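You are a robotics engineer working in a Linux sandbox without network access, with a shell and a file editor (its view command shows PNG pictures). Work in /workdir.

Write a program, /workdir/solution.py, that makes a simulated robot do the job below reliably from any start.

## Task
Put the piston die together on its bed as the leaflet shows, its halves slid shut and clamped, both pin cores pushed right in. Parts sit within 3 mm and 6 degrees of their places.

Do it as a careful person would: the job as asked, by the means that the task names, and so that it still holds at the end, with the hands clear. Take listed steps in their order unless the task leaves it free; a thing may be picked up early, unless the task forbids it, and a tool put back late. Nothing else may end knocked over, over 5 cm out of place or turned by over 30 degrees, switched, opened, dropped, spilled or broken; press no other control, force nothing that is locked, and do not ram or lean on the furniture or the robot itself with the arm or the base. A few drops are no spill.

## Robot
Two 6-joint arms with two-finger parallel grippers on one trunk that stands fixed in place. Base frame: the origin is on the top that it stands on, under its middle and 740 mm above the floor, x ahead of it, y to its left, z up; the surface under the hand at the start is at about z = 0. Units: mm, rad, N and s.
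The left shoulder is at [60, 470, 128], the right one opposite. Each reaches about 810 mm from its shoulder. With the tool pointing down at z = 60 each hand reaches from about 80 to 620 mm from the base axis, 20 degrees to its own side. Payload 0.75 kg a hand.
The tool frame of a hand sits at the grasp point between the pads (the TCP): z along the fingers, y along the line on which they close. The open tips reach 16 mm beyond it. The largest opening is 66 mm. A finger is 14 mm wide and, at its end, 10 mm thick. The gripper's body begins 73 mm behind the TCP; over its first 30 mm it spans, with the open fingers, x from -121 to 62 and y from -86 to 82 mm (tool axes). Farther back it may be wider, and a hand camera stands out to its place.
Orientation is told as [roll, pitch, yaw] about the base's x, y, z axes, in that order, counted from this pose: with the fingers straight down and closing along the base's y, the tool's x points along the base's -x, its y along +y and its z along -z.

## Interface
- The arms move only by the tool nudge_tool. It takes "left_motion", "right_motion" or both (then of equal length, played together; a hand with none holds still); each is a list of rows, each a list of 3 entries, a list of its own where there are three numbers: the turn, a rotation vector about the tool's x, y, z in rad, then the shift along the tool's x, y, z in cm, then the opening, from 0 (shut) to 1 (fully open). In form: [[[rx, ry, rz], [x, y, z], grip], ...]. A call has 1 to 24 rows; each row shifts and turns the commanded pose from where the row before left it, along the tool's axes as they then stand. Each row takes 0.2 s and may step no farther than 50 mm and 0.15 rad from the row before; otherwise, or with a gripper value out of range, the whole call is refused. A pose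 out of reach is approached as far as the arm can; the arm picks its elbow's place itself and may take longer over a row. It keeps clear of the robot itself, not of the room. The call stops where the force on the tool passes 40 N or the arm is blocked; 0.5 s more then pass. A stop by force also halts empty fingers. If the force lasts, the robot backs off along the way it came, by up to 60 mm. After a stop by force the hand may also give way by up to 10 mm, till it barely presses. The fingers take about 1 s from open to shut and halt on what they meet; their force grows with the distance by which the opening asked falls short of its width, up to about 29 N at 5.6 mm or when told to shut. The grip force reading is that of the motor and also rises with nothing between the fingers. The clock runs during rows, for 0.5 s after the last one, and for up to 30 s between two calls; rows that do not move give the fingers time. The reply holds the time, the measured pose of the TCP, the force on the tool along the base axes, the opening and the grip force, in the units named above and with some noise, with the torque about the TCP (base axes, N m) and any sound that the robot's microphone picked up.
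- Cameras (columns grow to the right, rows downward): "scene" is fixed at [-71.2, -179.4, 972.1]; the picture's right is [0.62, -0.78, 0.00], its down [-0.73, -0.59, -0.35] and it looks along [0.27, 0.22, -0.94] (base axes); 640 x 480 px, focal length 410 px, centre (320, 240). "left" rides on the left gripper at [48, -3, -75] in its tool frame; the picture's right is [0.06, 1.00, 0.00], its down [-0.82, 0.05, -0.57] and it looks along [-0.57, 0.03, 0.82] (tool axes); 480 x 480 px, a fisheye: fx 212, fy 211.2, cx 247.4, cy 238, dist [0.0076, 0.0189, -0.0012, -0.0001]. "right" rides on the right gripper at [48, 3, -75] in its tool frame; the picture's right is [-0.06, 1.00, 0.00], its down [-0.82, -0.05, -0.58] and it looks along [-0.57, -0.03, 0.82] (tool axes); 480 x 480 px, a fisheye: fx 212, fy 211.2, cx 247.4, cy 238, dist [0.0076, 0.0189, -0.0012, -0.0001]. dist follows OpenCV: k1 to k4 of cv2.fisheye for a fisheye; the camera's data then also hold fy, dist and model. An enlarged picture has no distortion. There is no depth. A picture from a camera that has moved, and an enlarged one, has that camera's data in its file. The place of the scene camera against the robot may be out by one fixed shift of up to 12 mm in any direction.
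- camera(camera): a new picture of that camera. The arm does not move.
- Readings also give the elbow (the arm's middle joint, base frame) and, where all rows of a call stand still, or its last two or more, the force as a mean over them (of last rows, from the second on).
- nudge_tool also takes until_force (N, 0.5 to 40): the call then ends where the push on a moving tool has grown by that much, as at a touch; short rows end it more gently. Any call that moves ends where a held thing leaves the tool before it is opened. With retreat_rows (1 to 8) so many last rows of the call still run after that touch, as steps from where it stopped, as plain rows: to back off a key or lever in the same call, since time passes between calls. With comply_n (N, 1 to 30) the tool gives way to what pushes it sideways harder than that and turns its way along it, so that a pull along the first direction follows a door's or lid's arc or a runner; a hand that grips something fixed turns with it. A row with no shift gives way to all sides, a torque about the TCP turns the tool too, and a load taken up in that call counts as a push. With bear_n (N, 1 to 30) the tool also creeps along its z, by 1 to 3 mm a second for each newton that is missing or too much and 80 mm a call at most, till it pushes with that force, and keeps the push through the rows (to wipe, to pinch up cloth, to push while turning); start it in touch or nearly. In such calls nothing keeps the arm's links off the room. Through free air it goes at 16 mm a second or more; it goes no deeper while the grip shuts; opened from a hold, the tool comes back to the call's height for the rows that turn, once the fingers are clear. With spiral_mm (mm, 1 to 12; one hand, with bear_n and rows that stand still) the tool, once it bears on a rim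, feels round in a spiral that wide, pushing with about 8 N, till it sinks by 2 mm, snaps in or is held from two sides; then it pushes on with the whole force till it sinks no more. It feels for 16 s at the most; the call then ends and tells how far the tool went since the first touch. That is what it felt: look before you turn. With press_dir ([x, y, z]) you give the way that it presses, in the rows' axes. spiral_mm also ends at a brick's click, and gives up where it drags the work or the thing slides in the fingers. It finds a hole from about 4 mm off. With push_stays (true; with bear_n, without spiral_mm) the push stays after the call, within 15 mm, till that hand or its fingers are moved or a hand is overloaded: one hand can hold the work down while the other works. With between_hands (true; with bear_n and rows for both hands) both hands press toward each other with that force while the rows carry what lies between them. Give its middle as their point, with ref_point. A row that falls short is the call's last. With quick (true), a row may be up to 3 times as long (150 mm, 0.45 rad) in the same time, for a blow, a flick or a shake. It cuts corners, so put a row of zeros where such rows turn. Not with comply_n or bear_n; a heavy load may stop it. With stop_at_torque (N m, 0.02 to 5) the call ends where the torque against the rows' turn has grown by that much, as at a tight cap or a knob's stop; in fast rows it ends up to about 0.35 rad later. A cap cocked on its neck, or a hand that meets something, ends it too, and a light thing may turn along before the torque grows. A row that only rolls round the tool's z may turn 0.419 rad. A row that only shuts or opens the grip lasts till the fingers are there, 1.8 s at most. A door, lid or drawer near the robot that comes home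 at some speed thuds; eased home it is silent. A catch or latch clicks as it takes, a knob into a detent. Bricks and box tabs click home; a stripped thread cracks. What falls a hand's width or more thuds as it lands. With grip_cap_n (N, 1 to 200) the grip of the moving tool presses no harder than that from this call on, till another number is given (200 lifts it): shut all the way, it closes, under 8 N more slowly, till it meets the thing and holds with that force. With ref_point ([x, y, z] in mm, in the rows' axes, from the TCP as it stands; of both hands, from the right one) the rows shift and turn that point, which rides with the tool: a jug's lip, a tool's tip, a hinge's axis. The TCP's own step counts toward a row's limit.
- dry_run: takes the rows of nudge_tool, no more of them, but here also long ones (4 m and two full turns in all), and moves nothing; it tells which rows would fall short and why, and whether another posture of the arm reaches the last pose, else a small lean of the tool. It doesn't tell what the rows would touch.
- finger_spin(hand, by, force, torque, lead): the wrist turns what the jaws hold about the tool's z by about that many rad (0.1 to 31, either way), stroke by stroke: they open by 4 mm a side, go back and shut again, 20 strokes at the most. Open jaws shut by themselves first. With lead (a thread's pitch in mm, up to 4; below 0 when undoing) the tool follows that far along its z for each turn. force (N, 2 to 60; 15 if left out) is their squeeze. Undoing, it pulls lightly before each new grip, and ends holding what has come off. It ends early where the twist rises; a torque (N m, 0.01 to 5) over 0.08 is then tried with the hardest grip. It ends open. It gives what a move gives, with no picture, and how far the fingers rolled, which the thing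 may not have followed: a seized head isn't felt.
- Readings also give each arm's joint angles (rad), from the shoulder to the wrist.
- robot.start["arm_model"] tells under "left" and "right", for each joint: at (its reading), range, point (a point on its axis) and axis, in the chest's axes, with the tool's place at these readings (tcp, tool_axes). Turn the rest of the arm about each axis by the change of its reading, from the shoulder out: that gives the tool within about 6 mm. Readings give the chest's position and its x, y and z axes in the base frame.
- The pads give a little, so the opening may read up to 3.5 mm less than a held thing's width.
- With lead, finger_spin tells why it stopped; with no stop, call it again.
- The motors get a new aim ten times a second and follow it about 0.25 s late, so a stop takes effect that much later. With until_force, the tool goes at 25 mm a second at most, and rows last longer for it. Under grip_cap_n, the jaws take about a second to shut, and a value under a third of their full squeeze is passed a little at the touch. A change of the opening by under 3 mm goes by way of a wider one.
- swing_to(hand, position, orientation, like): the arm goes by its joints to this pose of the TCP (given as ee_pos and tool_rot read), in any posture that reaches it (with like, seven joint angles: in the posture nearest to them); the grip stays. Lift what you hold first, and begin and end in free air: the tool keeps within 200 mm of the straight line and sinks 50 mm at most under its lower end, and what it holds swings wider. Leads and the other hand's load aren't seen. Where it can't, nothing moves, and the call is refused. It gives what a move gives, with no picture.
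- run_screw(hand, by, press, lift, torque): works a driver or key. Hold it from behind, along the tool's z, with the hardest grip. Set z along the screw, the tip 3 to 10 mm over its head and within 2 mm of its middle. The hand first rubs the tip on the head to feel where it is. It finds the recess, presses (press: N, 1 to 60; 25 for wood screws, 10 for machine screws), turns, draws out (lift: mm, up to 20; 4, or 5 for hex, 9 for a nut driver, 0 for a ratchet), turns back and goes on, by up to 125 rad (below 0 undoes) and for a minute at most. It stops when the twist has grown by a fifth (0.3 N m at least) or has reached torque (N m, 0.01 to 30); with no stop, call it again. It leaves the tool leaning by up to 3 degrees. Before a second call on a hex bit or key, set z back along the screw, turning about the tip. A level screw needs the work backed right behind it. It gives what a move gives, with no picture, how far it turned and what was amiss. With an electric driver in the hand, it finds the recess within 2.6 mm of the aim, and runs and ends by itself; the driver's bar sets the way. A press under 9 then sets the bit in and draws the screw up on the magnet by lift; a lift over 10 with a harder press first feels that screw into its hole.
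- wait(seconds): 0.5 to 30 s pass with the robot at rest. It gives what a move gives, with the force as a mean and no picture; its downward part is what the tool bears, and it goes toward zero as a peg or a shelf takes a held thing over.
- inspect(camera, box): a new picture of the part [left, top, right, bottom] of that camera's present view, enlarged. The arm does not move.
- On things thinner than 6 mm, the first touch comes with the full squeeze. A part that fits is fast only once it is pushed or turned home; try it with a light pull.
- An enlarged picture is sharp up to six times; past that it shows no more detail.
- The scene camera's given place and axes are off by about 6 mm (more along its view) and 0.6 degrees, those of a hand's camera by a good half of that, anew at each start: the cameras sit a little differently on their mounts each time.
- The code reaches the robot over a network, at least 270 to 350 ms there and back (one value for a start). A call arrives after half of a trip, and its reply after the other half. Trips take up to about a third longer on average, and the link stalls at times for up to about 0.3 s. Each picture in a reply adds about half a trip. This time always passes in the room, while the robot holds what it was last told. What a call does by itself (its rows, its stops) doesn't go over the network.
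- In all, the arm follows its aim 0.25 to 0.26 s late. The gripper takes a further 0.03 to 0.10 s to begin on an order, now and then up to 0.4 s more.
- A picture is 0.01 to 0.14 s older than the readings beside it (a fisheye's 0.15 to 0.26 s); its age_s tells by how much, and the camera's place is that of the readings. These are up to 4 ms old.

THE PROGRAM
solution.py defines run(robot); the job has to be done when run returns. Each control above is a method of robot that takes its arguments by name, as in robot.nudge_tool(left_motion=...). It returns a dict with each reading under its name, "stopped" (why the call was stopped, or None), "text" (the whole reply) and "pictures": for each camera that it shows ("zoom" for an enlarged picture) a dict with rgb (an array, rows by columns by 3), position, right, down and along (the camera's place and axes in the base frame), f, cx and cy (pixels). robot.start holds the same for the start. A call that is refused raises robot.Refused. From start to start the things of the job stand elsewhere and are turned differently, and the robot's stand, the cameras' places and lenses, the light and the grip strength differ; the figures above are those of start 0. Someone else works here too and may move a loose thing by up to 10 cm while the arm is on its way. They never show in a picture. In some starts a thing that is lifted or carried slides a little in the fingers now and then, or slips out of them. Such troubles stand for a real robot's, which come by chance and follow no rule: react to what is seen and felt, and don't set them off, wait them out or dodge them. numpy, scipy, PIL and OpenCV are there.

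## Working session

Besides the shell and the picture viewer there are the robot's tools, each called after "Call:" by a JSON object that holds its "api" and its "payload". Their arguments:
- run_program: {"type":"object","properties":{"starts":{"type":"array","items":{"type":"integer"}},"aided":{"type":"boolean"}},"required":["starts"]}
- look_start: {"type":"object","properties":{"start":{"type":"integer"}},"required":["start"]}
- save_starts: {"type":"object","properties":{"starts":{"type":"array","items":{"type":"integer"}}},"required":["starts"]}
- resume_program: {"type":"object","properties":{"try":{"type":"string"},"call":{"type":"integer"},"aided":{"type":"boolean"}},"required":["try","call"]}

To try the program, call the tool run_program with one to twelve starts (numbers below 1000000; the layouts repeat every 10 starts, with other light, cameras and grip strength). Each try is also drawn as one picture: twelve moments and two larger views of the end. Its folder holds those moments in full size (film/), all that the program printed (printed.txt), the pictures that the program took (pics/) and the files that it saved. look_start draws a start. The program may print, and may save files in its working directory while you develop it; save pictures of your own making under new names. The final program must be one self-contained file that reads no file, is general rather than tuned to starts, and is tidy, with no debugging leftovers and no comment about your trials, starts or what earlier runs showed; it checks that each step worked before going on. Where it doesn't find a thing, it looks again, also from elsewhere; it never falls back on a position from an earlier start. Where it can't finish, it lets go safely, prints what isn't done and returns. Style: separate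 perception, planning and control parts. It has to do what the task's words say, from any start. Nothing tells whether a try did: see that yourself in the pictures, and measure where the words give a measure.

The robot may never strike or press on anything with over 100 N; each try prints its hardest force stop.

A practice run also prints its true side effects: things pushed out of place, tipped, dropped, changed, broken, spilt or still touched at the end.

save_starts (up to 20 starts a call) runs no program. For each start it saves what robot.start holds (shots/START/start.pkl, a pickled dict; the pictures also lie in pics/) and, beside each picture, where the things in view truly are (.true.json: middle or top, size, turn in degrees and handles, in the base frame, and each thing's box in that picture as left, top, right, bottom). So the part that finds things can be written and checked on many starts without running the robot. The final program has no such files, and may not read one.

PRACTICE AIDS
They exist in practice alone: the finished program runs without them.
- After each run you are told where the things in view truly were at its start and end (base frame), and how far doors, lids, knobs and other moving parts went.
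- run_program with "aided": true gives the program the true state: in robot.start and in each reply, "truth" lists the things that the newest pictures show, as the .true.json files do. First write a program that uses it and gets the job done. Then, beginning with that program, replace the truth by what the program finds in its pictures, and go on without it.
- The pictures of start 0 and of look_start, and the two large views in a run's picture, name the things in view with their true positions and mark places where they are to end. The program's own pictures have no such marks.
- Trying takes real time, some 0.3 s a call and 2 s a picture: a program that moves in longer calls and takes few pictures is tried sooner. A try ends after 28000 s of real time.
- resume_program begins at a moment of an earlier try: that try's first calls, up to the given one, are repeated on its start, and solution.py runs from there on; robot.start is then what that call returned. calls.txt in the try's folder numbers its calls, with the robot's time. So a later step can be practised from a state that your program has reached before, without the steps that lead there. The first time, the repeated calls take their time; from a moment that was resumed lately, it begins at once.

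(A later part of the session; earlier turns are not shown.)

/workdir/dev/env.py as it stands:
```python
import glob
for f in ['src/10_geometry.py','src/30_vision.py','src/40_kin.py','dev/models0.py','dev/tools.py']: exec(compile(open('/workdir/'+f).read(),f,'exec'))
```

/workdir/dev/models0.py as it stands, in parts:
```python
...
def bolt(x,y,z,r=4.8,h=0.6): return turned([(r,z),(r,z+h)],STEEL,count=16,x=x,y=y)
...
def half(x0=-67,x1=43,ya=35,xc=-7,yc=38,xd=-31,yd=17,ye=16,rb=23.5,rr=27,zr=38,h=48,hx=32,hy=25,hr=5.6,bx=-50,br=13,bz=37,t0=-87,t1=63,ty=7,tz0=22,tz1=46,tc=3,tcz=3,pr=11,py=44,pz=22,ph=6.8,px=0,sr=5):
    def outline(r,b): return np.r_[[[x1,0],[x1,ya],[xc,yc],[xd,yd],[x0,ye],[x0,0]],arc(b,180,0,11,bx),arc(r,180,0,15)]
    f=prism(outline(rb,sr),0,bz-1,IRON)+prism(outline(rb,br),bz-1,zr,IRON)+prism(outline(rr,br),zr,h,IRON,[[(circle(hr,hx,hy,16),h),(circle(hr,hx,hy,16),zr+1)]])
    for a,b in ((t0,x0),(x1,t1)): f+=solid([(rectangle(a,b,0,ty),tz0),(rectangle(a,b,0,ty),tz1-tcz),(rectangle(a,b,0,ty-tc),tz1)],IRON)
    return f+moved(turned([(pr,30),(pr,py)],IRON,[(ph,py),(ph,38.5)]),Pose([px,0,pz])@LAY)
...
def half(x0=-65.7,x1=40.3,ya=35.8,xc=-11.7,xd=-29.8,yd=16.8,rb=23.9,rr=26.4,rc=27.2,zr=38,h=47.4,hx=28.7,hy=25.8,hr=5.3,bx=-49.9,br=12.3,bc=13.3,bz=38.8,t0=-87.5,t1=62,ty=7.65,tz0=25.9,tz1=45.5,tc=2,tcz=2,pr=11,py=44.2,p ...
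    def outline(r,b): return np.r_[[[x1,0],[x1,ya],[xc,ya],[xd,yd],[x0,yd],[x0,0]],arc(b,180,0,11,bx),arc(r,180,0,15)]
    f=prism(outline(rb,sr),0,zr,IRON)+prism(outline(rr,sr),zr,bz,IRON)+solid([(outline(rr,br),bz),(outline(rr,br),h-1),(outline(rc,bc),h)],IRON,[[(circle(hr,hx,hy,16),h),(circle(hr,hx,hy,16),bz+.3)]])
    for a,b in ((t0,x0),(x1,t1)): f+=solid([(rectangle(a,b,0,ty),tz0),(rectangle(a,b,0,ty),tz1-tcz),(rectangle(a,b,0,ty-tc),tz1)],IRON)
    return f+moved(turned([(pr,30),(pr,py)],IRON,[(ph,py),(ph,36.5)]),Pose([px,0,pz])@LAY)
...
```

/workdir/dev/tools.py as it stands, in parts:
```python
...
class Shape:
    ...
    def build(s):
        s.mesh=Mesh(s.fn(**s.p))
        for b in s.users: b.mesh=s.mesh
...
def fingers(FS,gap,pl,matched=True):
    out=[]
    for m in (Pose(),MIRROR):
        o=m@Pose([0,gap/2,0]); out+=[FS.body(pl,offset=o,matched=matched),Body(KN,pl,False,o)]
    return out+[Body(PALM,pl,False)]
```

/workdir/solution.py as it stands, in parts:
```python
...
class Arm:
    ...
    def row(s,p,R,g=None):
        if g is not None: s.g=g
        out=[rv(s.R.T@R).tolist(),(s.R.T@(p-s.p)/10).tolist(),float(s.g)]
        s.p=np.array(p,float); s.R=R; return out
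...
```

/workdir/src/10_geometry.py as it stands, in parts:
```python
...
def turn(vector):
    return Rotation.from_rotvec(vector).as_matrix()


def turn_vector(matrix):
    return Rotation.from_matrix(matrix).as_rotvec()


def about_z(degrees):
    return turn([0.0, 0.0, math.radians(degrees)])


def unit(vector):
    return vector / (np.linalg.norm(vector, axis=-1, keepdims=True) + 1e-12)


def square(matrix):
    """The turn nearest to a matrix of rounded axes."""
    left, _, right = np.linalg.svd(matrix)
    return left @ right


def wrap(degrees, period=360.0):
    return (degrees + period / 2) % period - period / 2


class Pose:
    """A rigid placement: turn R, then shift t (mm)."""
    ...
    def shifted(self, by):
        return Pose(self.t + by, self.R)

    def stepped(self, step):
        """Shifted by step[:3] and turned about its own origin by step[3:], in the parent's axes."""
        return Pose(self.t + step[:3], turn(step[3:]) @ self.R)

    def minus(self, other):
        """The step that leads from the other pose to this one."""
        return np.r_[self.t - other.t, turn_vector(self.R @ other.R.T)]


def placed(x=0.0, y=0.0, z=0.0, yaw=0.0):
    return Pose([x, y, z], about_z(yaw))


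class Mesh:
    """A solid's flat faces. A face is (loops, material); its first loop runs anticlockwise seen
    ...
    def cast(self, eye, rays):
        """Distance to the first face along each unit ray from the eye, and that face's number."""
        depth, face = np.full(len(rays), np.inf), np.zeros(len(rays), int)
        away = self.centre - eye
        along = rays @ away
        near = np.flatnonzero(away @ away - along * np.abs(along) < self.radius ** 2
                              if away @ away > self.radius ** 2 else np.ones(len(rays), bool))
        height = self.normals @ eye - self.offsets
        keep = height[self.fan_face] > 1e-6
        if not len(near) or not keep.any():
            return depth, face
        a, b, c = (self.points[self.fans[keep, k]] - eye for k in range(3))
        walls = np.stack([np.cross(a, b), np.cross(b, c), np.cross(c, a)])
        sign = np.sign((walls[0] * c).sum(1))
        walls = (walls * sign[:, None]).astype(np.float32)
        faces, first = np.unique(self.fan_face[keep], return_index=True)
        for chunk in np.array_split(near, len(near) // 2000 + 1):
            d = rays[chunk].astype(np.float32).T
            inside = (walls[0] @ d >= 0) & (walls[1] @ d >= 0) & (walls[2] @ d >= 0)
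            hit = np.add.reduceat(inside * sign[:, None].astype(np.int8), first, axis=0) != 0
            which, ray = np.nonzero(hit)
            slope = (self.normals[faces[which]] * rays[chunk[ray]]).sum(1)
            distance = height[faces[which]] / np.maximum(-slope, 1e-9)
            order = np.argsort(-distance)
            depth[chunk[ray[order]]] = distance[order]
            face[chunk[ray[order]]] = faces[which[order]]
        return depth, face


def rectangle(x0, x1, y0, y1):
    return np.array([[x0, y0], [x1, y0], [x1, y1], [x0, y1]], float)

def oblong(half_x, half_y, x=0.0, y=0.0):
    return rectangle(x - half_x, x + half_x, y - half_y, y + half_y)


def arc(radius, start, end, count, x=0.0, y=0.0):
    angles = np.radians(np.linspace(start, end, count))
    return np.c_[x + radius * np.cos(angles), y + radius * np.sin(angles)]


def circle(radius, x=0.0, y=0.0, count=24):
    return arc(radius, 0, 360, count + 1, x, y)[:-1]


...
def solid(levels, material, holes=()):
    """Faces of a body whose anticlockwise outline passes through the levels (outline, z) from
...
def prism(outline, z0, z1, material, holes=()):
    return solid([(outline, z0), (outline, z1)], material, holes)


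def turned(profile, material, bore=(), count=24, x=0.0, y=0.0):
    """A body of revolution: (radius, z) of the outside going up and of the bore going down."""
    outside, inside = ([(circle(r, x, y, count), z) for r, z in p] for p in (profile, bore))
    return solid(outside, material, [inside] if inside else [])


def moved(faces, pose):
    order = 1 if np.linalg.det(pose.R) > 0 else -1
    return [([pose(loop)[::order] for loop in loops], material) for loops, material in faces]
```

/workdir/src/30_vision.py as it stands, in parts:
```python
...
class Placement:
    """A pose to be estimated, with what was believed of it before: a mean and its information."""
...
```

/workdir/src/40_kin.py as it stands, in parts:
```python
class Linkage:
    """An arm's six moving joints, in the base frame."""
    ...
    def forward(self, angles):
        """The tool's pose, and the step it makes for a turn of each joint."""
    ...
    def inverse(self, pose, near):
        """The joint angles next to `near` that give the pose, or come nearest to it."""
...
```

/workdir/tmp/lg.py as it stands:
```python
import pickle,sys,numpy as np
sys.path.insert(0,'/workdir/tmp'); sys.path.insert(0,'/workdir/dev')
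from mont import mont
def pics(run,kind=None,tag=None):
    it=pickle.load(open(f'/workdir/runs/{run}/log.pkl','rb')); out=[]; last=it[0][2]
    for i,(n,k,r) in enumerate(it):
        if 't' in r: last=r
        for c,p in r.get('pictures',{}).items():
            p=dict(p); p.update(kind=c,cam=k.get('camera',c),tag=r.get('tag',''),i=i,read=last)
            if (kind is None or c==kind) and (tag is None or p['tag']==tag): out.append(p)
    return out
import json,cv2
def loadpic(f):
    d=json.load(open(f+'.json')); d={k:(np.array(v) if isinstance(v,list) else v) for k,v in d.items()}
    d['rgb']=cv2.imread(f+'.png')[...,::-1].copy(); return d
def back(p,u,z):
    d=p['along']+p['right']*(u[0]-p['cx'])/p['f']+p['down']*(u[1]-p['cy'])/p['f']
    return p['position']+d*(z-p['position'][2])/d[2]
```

```bash
cd /workdir; cat > tmp/t8.py <<'E'
exec(open('dev/env.py').read())
import pickle
from scipy.optimize import least_squares
st=pickle.load(open('runs/005_start9/log.pkl','rb'))[0][2]; D=pickle.load(open('tmp/err9.pkl','rb'))
for h in D:
    L=Linkage(st,h)
    def model(x,q,m):
        d=x[:6].copy()
        if 'g' in m:
            T,J=L.forward(q); d=d+x[18:24]*J[2]/400
        T=L.forward(q+d)[0]
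        if 't' in m: T=T@Pose(x[6:9],turn(x[9:12]))
        if 'b' in m: T=Pose(x[12:15],turn(x[15:18]))@T
        return T
    for m in ('t','tb','tg','tbg'):
        sig=np.r_[[.06]*6,[4]*3,[.01]*3,[3]*3,[.005]*3,[.03]*6]
        def res(x): return np.r_[np.concatenate([Pose(t,R).minus(model(x,q,m))/np.r_[[.5]*3,[.003]*3] for q,t,R in D[h]]),x/sig]
        s=least_squares(res,np.zeros(24),x_scale=sig); r=s.fun[:-24].reshape(-1,6)*np.r_[[.5]*3,[.003*57.3]*3]
        print(h,m,r.std(0),'d',s.x[:6]*1000,'t',s.x[6:9],np.degrees(s.x[9:12]),'b',s.x[12:15],np.degrees(s.x[15:18]),'g',s.x[18:]*1000)
E
python tmp/t8.py
```

```text
left t [0.58 0.36 0.45 0.16 0.2  0.1 ] d [ -4.33  -2.26  -5.71   4.97  12.49 -23.19] t [-6.52  2.    5.5 ] [-0.09 -0.08  0.04] b [0. 0. 0.] [0. 0. 0.] g [0. 0. 0. 0. 0. 0.]
left tb [0.41 0.35 0.36 0.15 0.2  0.1 ] d [ -1.19  -5.12  -5.28   2.98  11.6  -19.36] t [-6.54  1.81  4.33] [-0.13 -0.11  0.03] b [ 0.16  0.69 -1.37] [ 0.09  0.27 -0.01] g [0. 0. 0. 0. 0. 0.]
left tg [0.6  0.37 0.45 0.14 0.2  0.1 ] d [ -4.39   1.38  -4.73   5.14   8.67 -23.32] t [-6.5   2.01  4.45] [-0.09 -0.09  0.04] b [ 0.  0. -0.] [0. 0. 0.] g [ -0.     2.49  -1.76 -16.4    1.85   0.  ]
left tbg [0.42 0.37 0.38 0.13 0.2  0.1 ] d [ -1.3   -2.38  -3.02   3.48   9.46 -19.64] t [-6.54  1.81  4.12] [-0.14 -0.12  0.03] b [ 0.19  0.85 -1.14] [ 0.1   0.25 -0.01] g [ 0.    1.84  2.06 -1.62  2.67  0.  ]
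right t [0.53 0.66 0.51 0.1  0.19 0.08] d [  7.64   5.79   0.64 -26.98   5.12  42.22] t [ 0.76 -2.86 -4.75] [0.22 0.23 0.07] b [0. 0. 0.] [0. 0. 0.] g [0. 0. 0. 0. 0. 0.]
right tb [0.34 0.13 0.25 0.08 0.16 0.09] d [  7.43   1.57   9.08 -22.22  -0.37  42.37] t [ 0.84 -2.84 -2.44] [0.18 0.23 0.07] b [1.56 0.15 1.78] [-0.23 -0.21  0.12] g [0. 0. 0. 0. 0. 0.]
right tg [0.54 0.66 0.5  0.1  0.19 0.09] d [  7.6    7.33  -5.83 -27.01   3.64  42.23] t [ 0.76 -2.86 -5.18] [0.21 0.22 0.07] b [-0.  0. -0.] [0. 0. 0.] g [ -0.     1.26 -10.78  13.28  -9.25   0.  ]
right tbg [0.34 0.12 0.25 0.08 0.16 0.09] d [  7.36   2.58  12.72 -21.97  -0.78  42.22] t [ 0.83 -2.86 -2.39] [0.19 0.22 0.07] b [1.56 0.09 1.84] [-0.24 -0.21  0.12] g [ 0.    1.14  5.15 -0.71  2.49  0.  ]
```

```bash
cd /workdir; python - <<'E'
s=open('src/10_geometry.py').read()
s=s.replace('''        return depth, face


def rectangle''','''        return depth, face

    def surface(self, spacing):
        """Points all over the outside, about so far apart, and the material at each."""
        points, materials = [], []
        for axis in range(3):
            across = [k for k in range(3) if k != axis]
            steps = [np.arange(self.low[k] - 2.7, self.high[k] + 3, spacing) for k in across]
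            targets = np.tile(self.centre, (len(steps[0]) * len(steps[1]), 1))
            targets[:, across] = np.stack(np.meshgrid(*steps), -1).reshape(-1, 2)
            for side in (-1, 1):
                eye = self.centre + side * 40 * self.radius * np.eye(3)[axis]
                rays = unit(targets - eye)
                depth, face = self.cast(eye, rays)
                met = np.isfinite(depth)
                points.append(eye + rays[met] * depth[met, None])
                materials.append(self.materials[face[met]])
        return np.concatenate(points), np.concatenate(materials)


def rectangle''')
s=s.replace('''def about_z(degrees):
    return turn([0.0, 0.0, math.radians(degrees)])
''','''def about_x(degrees):
    return turn([math.radians(degrees), 0.0, 0.0])


def about_y(degrees):
    return turn([0.0, math.radians(degrees), 0.0])


def about_z(degrees):
    return turn([0.0, 0.0, math.radians(degrees)])


def lever(arm):
    """How a step (shift, turn) of a body moves its point that lies so far from its origin."""
    return np.block([[np.eye(3), np.cross(arm, np.eye(3))], [np.zeros((3, 3)), np.eye(3)]])
''')
s=s.replace('''

def placed(x=0.0''','''
    def toward(self, other, share):
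        return self.stepped(other.minus(self) * share)


UP = np.array([0.0, 0.0, 1.0])
MIRROR = Pose(R=np.diag([1.0, -1.0, 1.0]))


def placed(x=0.0''')
open('src/10_geometry.py','w').write(s)
E
cat > src/20_models.py <<'E'
# =============================================================================================
# Models: the shapes of the die's parts, of their racks and of the gripper (mm)
# =============================================================================================

TABLE, DARK, STEEL, BRASS, IRON, CREAM, RUST, RED, BLUE, PINK, CLAY, WHITE, BLACK = range(13)

BED_TOP, DISC_TOP, HALF_HEIGHT = 21.1, 26.3, 47.6
DIE_TOP = BED_TOP + HALF_HEIGHT
LYING = about_x(-90)


def bolts(xs, ys, z):
    return [face for x in xs for y in ys
            for face in turned([(5.0, z), (5.0, z + 0.7)], STEEL, count=12, x=x, y=y)]


def bed_faces():
    """The origin lies on the table under the die's axis; the halves slide along y."""
    sockets = [[(oblong(*size), DISC_TOP), (oblong(*size), BED_TOP + 0.5)]
               for size in ((13.0, 4.96), (9.77, 4.26, 0, 12.83), (9.77, 4.26, 0, -12.83))]
    return (prism(rectangle(-114.7, 89.5, -97.85, 97.85), 0, 10.1, DARK)
            + prism(rectangle(-89.7, 64.0, -97.85, 97.85), 10.1, BED_TOP, DARK)
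            + prism(rectangle(-77.2, -68.8, -95.85, 95.85), BED_TOP, 29.2, BRASS)
            + prism(rectangle(42.95, 51.4, -95.85, 95.85), BED_TOP, 29.2, BRASS)
            + prism(circle(23.5, count=28), BED_TOP, DISC_TOP, STEEL, sockets)
            + bolts((-103.9, 79.1), (-87, 87), 10.1))


def rack_faces(plate, bolt, block=None):
    faces = prism(oblong(*plate), 0, 3, DARK) + bolts((-bolt[0], bolt[0]), (-bolt[1], bolt[1]), 3)
    return faces + (prism(oblong(*block[:2]), 3, block[2], DARK) if block else [])


def band(radius, y0, y1, count=4):
    """The outline of a disc's slice between two chords."""
    a0, a1 = np.degrees(np.arcsin([y0 / radius, y1 / radius]))
    return np.r_[arc(radius, a0, a1, count), arc(radius, 180 - a1, 180 - a0, count)]


def side_core_faces():
    """The origin lies on the die's axis, level with the shoulder above the tenon."""
    body, top = band(19.2, 6.7, 17.5), band(16.9, 6.7, 15.3)
    return (solid([(body, 0), (body, 28.0), (top, 31.5)], CREAM)
            + prism(oblong(9, 3.5, 0, 12.8), -14, 0, CREAM))


def wedge_faces():
    body, top = band(19.1, -5.8, 5.8, 3), band(17.0, -5.7, 5.7, 3)
    return (solid([(body, 0), (body, 28.5), (top, 31.5)], RUST)
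            + prism(oblong(12, 4.2), -14, 0, RUST))


def half_faces():
    """The left half. The origin lies at its foot on the die's axis, with y out of the joint."""
    def outline(bore, sprue):
        return np.r_[[[40, 0], [40, 35.9], [-12, 35.9], [-30, 17], [-66, 17], [-66, 0]],
                     arc(sprue, 180, 0, 9, -50), arc(bore, 180, 0, 13)]

    dowel_hole = [(circle(5.3, 28.8, 26, 14), z) for z in (HALF_HEIGHT, 38.0)]
    faces = prism(outline(23.9, 4.7), 0, 37.6, IRON) + solid(
        [(outline(26.5, 12.3), 37.6), (outline(26.5, 12.3), HALF_HEIGHT - 1),
         (outline(27.2, 13.4), HALF_HEIGHT)], IRON, [dowel_hole])
    for x0, x1 in ((-87.9, -66), (40, 61.8)):
        tab, top = rectangle(x0, x1, 0, 7.7), rectangle(x0, x1, 0, 5.7)
        faces += solid([(tab, 26), (tab, 43.4), (top, 45.4)], IRON)
    boss = turned([(11.1, 30), (11.1, 43.9)], IRON, [(7.8, 43.9), (7.8, 36.5)], 20)
    return faces + moved(boss, Pose([0, 0, 19.4], LYING))


def clamp_faces():
    bridge, top = oblong(7.9, 15), oblong(7.1, 14.2)
    faces = solid([(bridge, 18.4), (bridge, 32.6), (top, 33.4)], RED)
    foot, leg = rectangle(-7.9, 7.9, 10.7, 15), rectangle(-7.9, 7.9, 8.6, 15)
    for yaw in (0, 180):
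        faces += moved(solid([(foot, 0), (leg, 3.6), (leg, 18.4)], RED), placed(yaw=yaw))
    return faces


def pin_faces():
    """The origin lies where the shank leaves the head, with z toward the head."""
    return (turned([(4.6, -26), (6, -24.6), (6, 0)], STEEL, count=20)
            + turned([(9.6, 0), (10.6, 1), (10.6, 17), (9.6, 18)], BRASS))


def crown_faces():
    outline = np.r_[arc(31, 92, 268, 15), arc(10.4, -92, 0, 6, 29, -26), arc(10.4, 0, 92, 6, 29, 26)]
    holes = [[(circle(6.06, 29, y, 14), z) for z in (9.3, 0)] for y in (-26, 26)]
    return prism(outline, 0, 9.3, BLUE, holes) + turned(
        [(18.85, 9.3), (18.85, 22.6), (18.1, 23.4)], BLUE,
        [(14.5, 23.4), (13.35, 22.4), (13.35, 9.8), (8.4, 9.8), (8.4, 9.35)], 28)


def finger_faces():
    """In the tool's axes, with y counted from half of the opening."""
    root = np.array([[-24.8, 6.63], [20.3, 6.63], [19.9, 31.8], [-19.9, 31.8]])
    return solid([(root, -45), (rectangle(-0.8, 9.1, -0.38, 1.0), 16)], BLACK)


FINGER = Mesh(finger_faces())
KNUCKLE = Mesh(prism(rectangle(-28, 25, 7, 48), -72, -44.9, BLACK))
PALM = Mesh(prism(rectangle(-121, 25, -86, 86), -103, -69, BLACK))
FINGERTIPS = np.array([4.15, 0.0, 16.0])
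FULL_GAP = 66.0

SHAPES = {
    "bed": bed_faces(),
    "core rack": rack_faces((31.8, 74.9), (23.8, 67), (17.8, 74.9, 19.0)),
    "pin rack": rack_faces((25.7, 31.8), (19, 25)),
    "dowel rack": rack_faces((51.6, 17.9), (44, 10), (36.9, 12.8, 12.9)),
    "side core": side_core_faces(),
    "wedge core": wedge_faces(),
    "left half": half_faces(),
    "right half": moved(half_faces(), MIRROR),
    "clamp": clamp_faces(),
    "pin core": pin_faces(),
    "dowel": turned([(3.8, 0), (4.95, 1.15), (4.95, 28.6), (3.8, 29.7)], STEEL, count=20),
    "ring insert": turned([(25.9, 0), (25.9, 8.9), (25.3, 9.5)], BLACK,
                          [(21.8, 9.5), (21.2, 8.9), (21.2, 0)], 32),
    "foam filter": turned([(12, 0), (12, 15.7), (11.2, 16.5)], PINK),
    "crown die": crown_faces(),
    "pouring cup": turned([(16, 0), (16, 18), (20.5, 32), (21.05, 39.7)], CLAY,
                          [(17.95, 39.7), (12, 2)], 28),
    "feeder sleeve": turned([(13.05, 0), (13.05, 34.9), (12.45, 35.5)], WHITE,
                            [(7.9, 35.5), (7.9, 0)], 28),
}

# What each rack holds, and where.
SEATS = {
    "core rack": [("side core", placed(0, 38.9, 19)), ("side core", placed(0, -38.9, 19, 180)),
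                  ("wedge core", placed(0, 0, 19))],
    "pin rack": [("pin core", Pose([0, 4, 15], LYING))],
    "dowel rack": [("dowel", placed(-24, 0, 4)), ("dowel", placed(24, 0, 4))],
}
E
python - <<'E'
import time
t=time.time()
for f in ['src/10_geometry.py','src/20_models.py']: exec(open('/workdir/'+f).read())
M={k:Mesh(v) for k,v in SHAPES.items()}; print(time.time()-t)
for k,m in M.items():
    t=time.time(); p,mat=m.surface(1.5 if m.radius<90 else 2); print(k,len(m.fans),len(p),p.min(0).round(1),p.max(0).round(1),round(time.time()-t,2))
a=np.array([1.,2,3]); w=np.array([.1,-.2,.3]); print(lever(a)@np.r_[0,0,0,w],np.cross(w,a))
E
```

```text
1.060821533203125
bed 368 25014 [-114.7  -97.9    0. ] [89.5 97.9 29.2] 0.08
core rack 200 11954 [-31.8 -74.9   0. ] [31.8 74.9 19. ] 0.03
pin rack 188 3378 [-25.7 -31.8  -0. ] [25.7 31.8  3.7] 0.01
dowel rack 200 4642 [-51.6 -17.9  -0. ] [51.6 17.9 12.9] 0.01
side core 56 1968 [-17.8   6.7 -14. ] [17.8 17.5 31.5] 0.01
wedge core 44 2261 [-19.   -5.8 -14. ] [19.   5.8 31.5] 0.01
left half 516 9292 [-87.9  -0.   -0. ] [61.8 43.9 47.6] 0.09
right half 516 9366 [-87.9 -43.9  -0. ] [61.8  0.  47.6] 0.09
clamp 60 1564 [ -7.9 -15.    0. ] [ 7.9 15.  33.4] 0.01
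pin core 304 1554 [-10.6 -10.6 -26. ] [10.6 10.6 18. ] 0.01
dowel 156 626 [-4.9 -4.9  0. ] [ 4.9  4.9 29.7] 0.01
ring insert 376 1630 [-25.9 -25.9   0. ] [25.9 25.9  9.5] 0.02
foam filter 140 1110 [-12. -12.  -0.] [12.  12.  16.5] 0.01
crown die 648 5763 [-31.  -36.4  -0. ] [39.4 36.4 23.4] 0.08
pouring cup 328 3767 [-21. -21.  -0.] [21.  21.  39.7] 0.02
feeder sleeve 272 2064 [-13. -13.  -0.] [13.  13.  35.5] 0.01
[-1.20000000e+00 -5.55111512e-17  4.00000000e-01  1.00000000e-01
 -2.00000000e-01  3.00000000e-01] [-1.20000000e+00 -5.55111512e-17  4.00000000e-01]
```

```bash
cd /workdir; cat > src/25_kin.py <<'E'
# =============================================================================================
# Models: the arms
# =============================================================================================

POINTING_DOWN = np.diag([-1.0, 1.0, -1.0])


def read_tool(readings, hand):
    turned_by = Rotation.from_euler("xyz", readings[hand + "_tool_rot"]).as_matrix()
    return Pose(readings[hand + "_ee_pos"], turned_by @ POINTING_DOWN)


def read_camera(data):
    return Pose(data["position"], square(np.array([data["right"], data["down"], data["along"]]).T))


E
cat src/40_kin.py >> src/25_kin.py; rm src/40_kin.py
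cat >> src/25_kin.py <<'E'


class Calibration:
    """Where an arm's tool and camera truly are for its readings. A Kalman filter follows the
    offsets of the joints, of the tool and of the base, and a rest that passes as the arm moves."""

    PASSING = np.r_[[0.7] * 3, [0.005] * 3]

    def __init__(self, start, hand):
        self.linkage = Linkage(start, hand)
        self.mount = read_tool(start, hand).inverse @ read_camera(start["pictures"][hand])
        self.fingers = Pose()
        self.state = np.zeros(24)
        self.covariance = np.diag(np.r_[0.02, 0.02, 0.02, 0.05, 0.05, 0.06, [4.0] * 3, [0.02] * 3,
                                        8.0, 8.0, 3.0, [0.005] * 3, self.PASSING] ** 2)

    def _flange(self, angles):
        joints, tool, base, passing = self.state.reshape(4, 6)
        bare, jacobian = self.linkage.forward(angles + joints)
        return (Pose().stepped(base) @ bare @ Pose().stepped(tool)).stepped(passing), jacobian

    def tool(self, angles):
        return self._flange(angles)[0] @ self.fingers

    def angles_for(self, pose, near):
        joints, tool, base, passing = self.state.reshape(4, 6)
        bare = (Pose().stepped(base).inverse @ (pose @ self.fingers.inverse).stepped(-passing)
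                @ Pose().stepped(tool).inverse)
        return self.linkage.inverse(bare, near + joints) - joints

    @property
    def camera_in_tool(self):
        return self.fingers.inverse @ self.mount

    def _camera(self, angles):
        flange, jacobian = self._flange(angles)
        camera = flange @ self.mount
        slopes = np.c_[jacobian, np.kron(np.eye(2), flange.R), lever(flange.t), np.eye(6)]
        return camera, lever(camera.t - flange.t) @ slopes

    def camera(self, angles):
        pose, slopes = self._camera(angles)
        placement = Placement(pose)
        placement.information = np.linalg.inv(slopes @ self.covariance @ slopes.T)
        return placement

    def learn(self, angles, camera):
        """Takes in a camera's placement that was fitted from this filter's own forecast."""
        _, slopes = self._camera(angles)
        forecast = slopes @ self.covariance @ slopes.T
        gain = self.covariance @ slopes.T @ np.linalg.inv(forecast)
        for _ in range(3):
            self.state += gain @ camera.pose.minus(self._camera(angles)[0])
        self.covariance += gain @ (camera.covariance - forecast) @ gain.T

    def travel(self, distance):
        kept = np.r_[np.ones(18), np.full(6, 0.85 * math.exp(-distance / 150))]
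        drift = np.r_[np.full(6, 0.001 * distance / 300), np.zeros(12)]
        self.state *= kept
        self.covariance = (self.covariance * np.outer(kept, kept)
                           + np.diag(np.r_[drift ** 2, (1 - kept[18:] ** 2) * self.PASSING ** 2]))
E
cat > src/50_control.py <<'E'
# =============================================================================================
# Control: moving a soft arm with sticky joints to where it should be
# =============================================================================================

class Friction:
    """How far each joint trails its command: the middle and the half-width of its dead band."""

    def __init__(self):
        self.middle = np.zeros(6)
        self.width = np.array([2.3, 14.0, 8.0, 3.5, 4.5, 2.7]) / 1000
        self.covariance = np.array([np.diag([0.01, 0.3 * width]) ** 2 for width in self.width])

    def lead(self, way):
        return self.middle + way * self.width

    def learn(self, lag, way, driven, travel):
        self.covariance[:, 0, 0] += 0.0012 ** 2 + (0.03 * travel) ** 2
        self.covariance[:, 1, 1] += (0.02 * self.width) ** 2
        slopes = np.c_[np.ones(6), way]
        spread = np.einsum("jab,jb->ja", self.covariance, slopes)
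        gain = spread / ((spread * slopes).sum(1) + 0.001 ** 2)[:, None] * driven[:, None]
        step = gain * (lag - self.lead(way))[:, None]
        self.middle = self.middle + step[:, 0]
        self.width = np.clip(self.width + step[:, 1], 0.0005, 0.04)
        self.covariance -= gain[:, :, None] * spread[:, None, :]

    def forget(self):
        self.middle = np.zeros(6)
        self.covariance[:, 0, 0] += 0.01 ** 2


def line(start, end, step=35.0):
    """Poses along a straight move, one for each row."""
    change = end.minus(start)
    count = math.ceil(max(np.linalg.norm(change[:3]) / step, np.linalg.norm(change[3:]) / 0.12,
                          1e-6))
    return [start.toward(end, k / count) for k in range(1, count + 1)]


class Arm:
    """One arm and its gripper. All poses are true poses of the tool, as far as they are known."""

    def __init__(self, robot, hand):
        self.robot, self.hand = robot, hand
        self.calibration = Calibration(robot.start, hand)
        self.linkage = self.calibration.linkage
        self.friction = Friction()
        self._note(robot.start)
        self.aim, self.way = self.angles, np.zeros(6)
        self.opening = FULL_GAP

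    @property
    def pose(self):
        return self.calibration.tool(self.angles)

    def _note(self, reply):
        angles = np.array(reply[self.hand + "_joint angles"], float)[self.linkage.moving]
        self.angles = self.linkage.inverse(read_tool(reply, self.hand), angles)
        self.gap = reply[self.hand + "_finger_gap"]
        self.stopped = reply["stopped"]

    def note_picture(self, data):
        """A picture's camera data are the newest reading of the arm's pose."""
        tool = read_camera(data) @ self.calibration.mount.inverse
        self.angles = self.linkage.inverse(tool, self.angles)

    def _rows(self, aims, opening):
        rows, last = [], self.linkage.forward(self.aim)[0]
        for aim in aims:
            pose = self.linkage.forward(aim)[0]
            change = pose.minus(last)
            count = int(max(np.linalg.norm(change[:3]) / 49, np.linalg.norm(change[3:]) / 0.147)) + 1
            for left in range(count, 0, -1):
                step = last.inverse @ last.toward(pose, 1 / left)
                rows.append([turn_vector(step.R).tolist(), (step.t / 10).tolist(),
                             float(np.clip(opening / FULL_GAP, 0, 1))])
                last = last @ step
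        return rows

    def _send(self, aims, **options):
        """Plays the joint aims; tells whether the arm got through all of them."""
        rows = self._rows(aims, self.opening)
        for first in range(0, len(rows), 24):
            reply = self.robot.nudge_tool(**{self.hand + "_motion": rows[first:first + 24]}, **options)
            self._note(reply)
            if self.stopped or "out of reach" in reply["text"]:
                self.aim = self.angles
                self.friction.forget()
                return False
        self.aim = aims[-1]
        return True

    def follow(self, poses, opening=None, touching=False, **options):
        """Leads each joint through its dead band so that the tool passes through the poses."""
        self.opening = self.opening if opening is None else opening
        before = self.angles
        self.calibration.travel(np.linalg.norm(poses[-1].minus(self.pose) * [1, 1, 1, 100, 100, 100]))
        aims, aim, reached, driven = [], self.aim, self.angles, np.zeros(6, bool)
        for pose in poses:
            target = self.calibration.angles_for(pose, reached)
            moves = np.abs(target - reached) > 0.0009
            self.way = np.where(moves, np.sign(target - reached), self.way)
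            aim = np.where(moves, target + self.friction.lead(self.way), aim)
            reached, driven = np.where(moves, target, reached), driven | moves
            aims.append(aim)
        through = self._send(aims, **options)
        if through and not touching:
            self.friction.learn(self.aim - self.angles, self.way, driven,
                                np.linalg.norm(self.angles - before))
        return through

    def go(self, pose, step=35.0, **options):
        return self.follow(line(self.pose, pose, step), **options)

    def sweep(self, start, end):
        """Poses from start to end at an even height, turning each joint the way that it can."""
        first = self.calibration.angles_for(start, self.angles)
        last = posture_for(self.calibration, end)
        change = np.abs(last - first)
        count = math.ceil(max(np.linalg.norm(end.t - start.t) / 38,
                              np.linalg.norm((end.minus(start))[3:]) / 0.125, change[5] / 0.16)) + 1
        shares = np.interp(np.arange(1, count + 2), [0, 1, count, count + 1],
                           [0, 0.5 / count, 1 - 0.5 / count, 1])
        poses = [self.calibration.tool(first + share * (last - first)) for share in shares]
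        return [Pose(start.t + share * (end.t - start.t), pose.R) for share, pose in zip(shares, poses)]

    def travel(self, pose, height, **options):
        """Goes up to the height, over and down to the pose."""
        here = self.pose
        start, end = (p.shifted(UP * max(0.0, height - p.t[2])) for p in (here, pose))
        poses = line(here, start) if start.t[2] > here.t[2] + 1 else []
        poses += self.sweep(start, end)
        poses += line(end, pose, 20) if end.t[2] > pose.t[2] + 1 else []
        return self.follow(poses + [pose], **options)

    def grip(self, opening, rows=1, **options):
        self.opening = opening
        return self._send([self.aim] * rows, **options)


def posture_for(calibration, pose):
    """The joint angles for a pose with the elbow up and the forearm unrolled."""
    linkage = calibration.linkage
    flat = Pose(linkage.tool.t, linkage.tool.R)
    reach = (pose.t - 200 * pose.R[:, 2] - linkage.points[1])[:2]
    home = (linkage.points[4] - linkage.points[1])[:2]
    waist = linkage.home[0] + linkage.axes[0, 2] * math.radians(wrap(math.degrees(
        math.atan2(reach[1], reach[0]) - math.atan2(home[1], home[0]))))
    guess = np.array([waist, 0.0, 1.6, 0.0, 1.5, 0.0])
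    tool, jacobian = linkage.forward(guess)
    twist = tool.R.T @ pose.R
    guess[5] = math.radians(Pose(R=twist).yaw) * np.sign(jacobian[3:, 5] @ tool.R[:, 2])
    angles = calibration.angles_for(pose, guess)
    angles[5] = wrap(angles[5], 2 * math.pi)
    return angles
E
sed -i '/    flat = Pose(linkage.tool.t/d' src/50_control.py
cat > dev/log.py <<'E'


import pickle as _pickle
class Log:
    def __init__(s,robot): s.robot=robot; s.items=[('start',{},robot.start)]; s.start=robot.start; s.Refused=robot.Refused; s.tag=''
    def __getattr__(s,name):
        def f(**k):
            r=getattr(s.robot,name)(**k); r['tag']=s.tag; s.items.append((name,k,r)); return r
        return f
    def save(s): _pickle.dump(s.items,open('log.pkl','wb'))
np.set_printoptions(precision=2,suppress=True,linewidth=170)
E
cat > dev/exp2.py <<'E'
def down(x,y,z,yaw=0): return Pose([x,y,z],about_z(yaw)@POINTING_DOWN)
def run(robot):
    robot=Log(robot)
    try:
        for h,s in (('left',1),('right',-1)):
            a=Arm(robot,h)
            for p,g in ((down(215,150*s,215,-20*s),66),(down(320,270*s,200,-20*s),35),(down(110,190*s,190,-80*s),15)):
                robot.tag=('survey',h); ok=a.travel(p,190,opening=g); e=a.pose.minus(p)
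                print(h,ok,e[:3],np.degrees(e[3:]),a.gap)
                robot.camera(camera=h)
            a.travel(down(260,400*s,220),200,opening=66)
    finally: robot.save()
E
cat > build.sh <<'E'
#!/bin/bash
# build.sh [dev files...] : concatenates src into solution.py, then any dev tail
cd /workdir; : > solution.py
for f in src/*.py; do cat $f >> solution.py; printf '\n\n' >> solution.py; done
for f in "$@"; do cat $f >> solution.py; done
python - <<'P'
s=open('/workdir/solution.py').read().rstrip()+'\n'; open('/workdir/solution.py','w').write(s); compile(s,'solution.py','exec')
P
E
chmod +x build.sh; ./build.sh dev/log.py dev/exp2.py
cat > dev/env.py <<'E'
import glob
for f in sorted(glob.glob('/workdir/src/*.py'))+['/workdir/dev/tools.py']: exec(compile(open(f).read(),f,'exec'))
E
python - <<'E'
exec(open('dev/env.py').read())
import pickle,time
st=pickle.load(open('shots/0/start.pkl','rb'))
for h,s in (('left',1),('right',-1)):
    c=Calibration(st,h)
    for p in ([215,150*s,215,-20*s],[40,340*s,20,-150*s],[239,-76*s,108,-90*s],[350,200*s,50,170],[-13,93*s,30,0]):
        T=Pose(p[:3],about_z(p[3])@POINTING_DOWN); t=time.time(); q=posture_for(c,T); print(h,p,q,c.tool(q).minus(T),round(time.time()-t,4))
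E
```

```text
left [215, 150, 215, -20] [ 1.12 -0.01  1.63  0.    1.52  0.77] [-0.  0.  0.  0.  0. -0.] 0.0047
left [40, 340, 20, -150] [ 1.73 -0.5   2.8  -0.    0.84 -0.89] [ 0.  0. -0. -0.  0. -0.] 0.0067
left [239, -76, 108, -90] [ 1.25  0.96  0.43 -0.    1.76 -0.32] [-0.  0. -0. -0. -0. -0.] 0.0074
left [350, 200, 50, 170] [ 0.75  0.27  1.83 -0.    1.04 -2.57] [-0.  0. -0. -0. -0.  0.] 0.0057
left [-13, 93, 30, 0] [1.76 0.27 1.91 0.   0.96 1.76] [ 0.  0. -0. -0.  0. -0.] 0.0058
right [215, -150, 215, 20] [ 1.12 -0.01  1.63  0.    1.52  0.77] [-0. -0.  0. -0.  0.  0.] 0.0047
right [40, -340, 20, 150] [ 1.72 -0.5   2.8  -0.    0.84 -0.89] [ 0. -0. -0.  0.  0.  0.] 0.007
right [239, 76, 108, 90] [ 1.25  0.96  0.42 -0.    1.76 -0.32] [-0. -0. -0.  0. -0.  0.] 0.0076
right [350, -200, 50, 170] [ 0.75  0.27  1.83 -0.    1.04 -2.22] [-0. -0. -0.  0. -0. -0.] 0.0058
right [-13, -93, 30, 0] [1.76 0.27 1.91 0.   0.96 1.76] [ 0. -0. -0.  0.  0.  0.] 0.006
```

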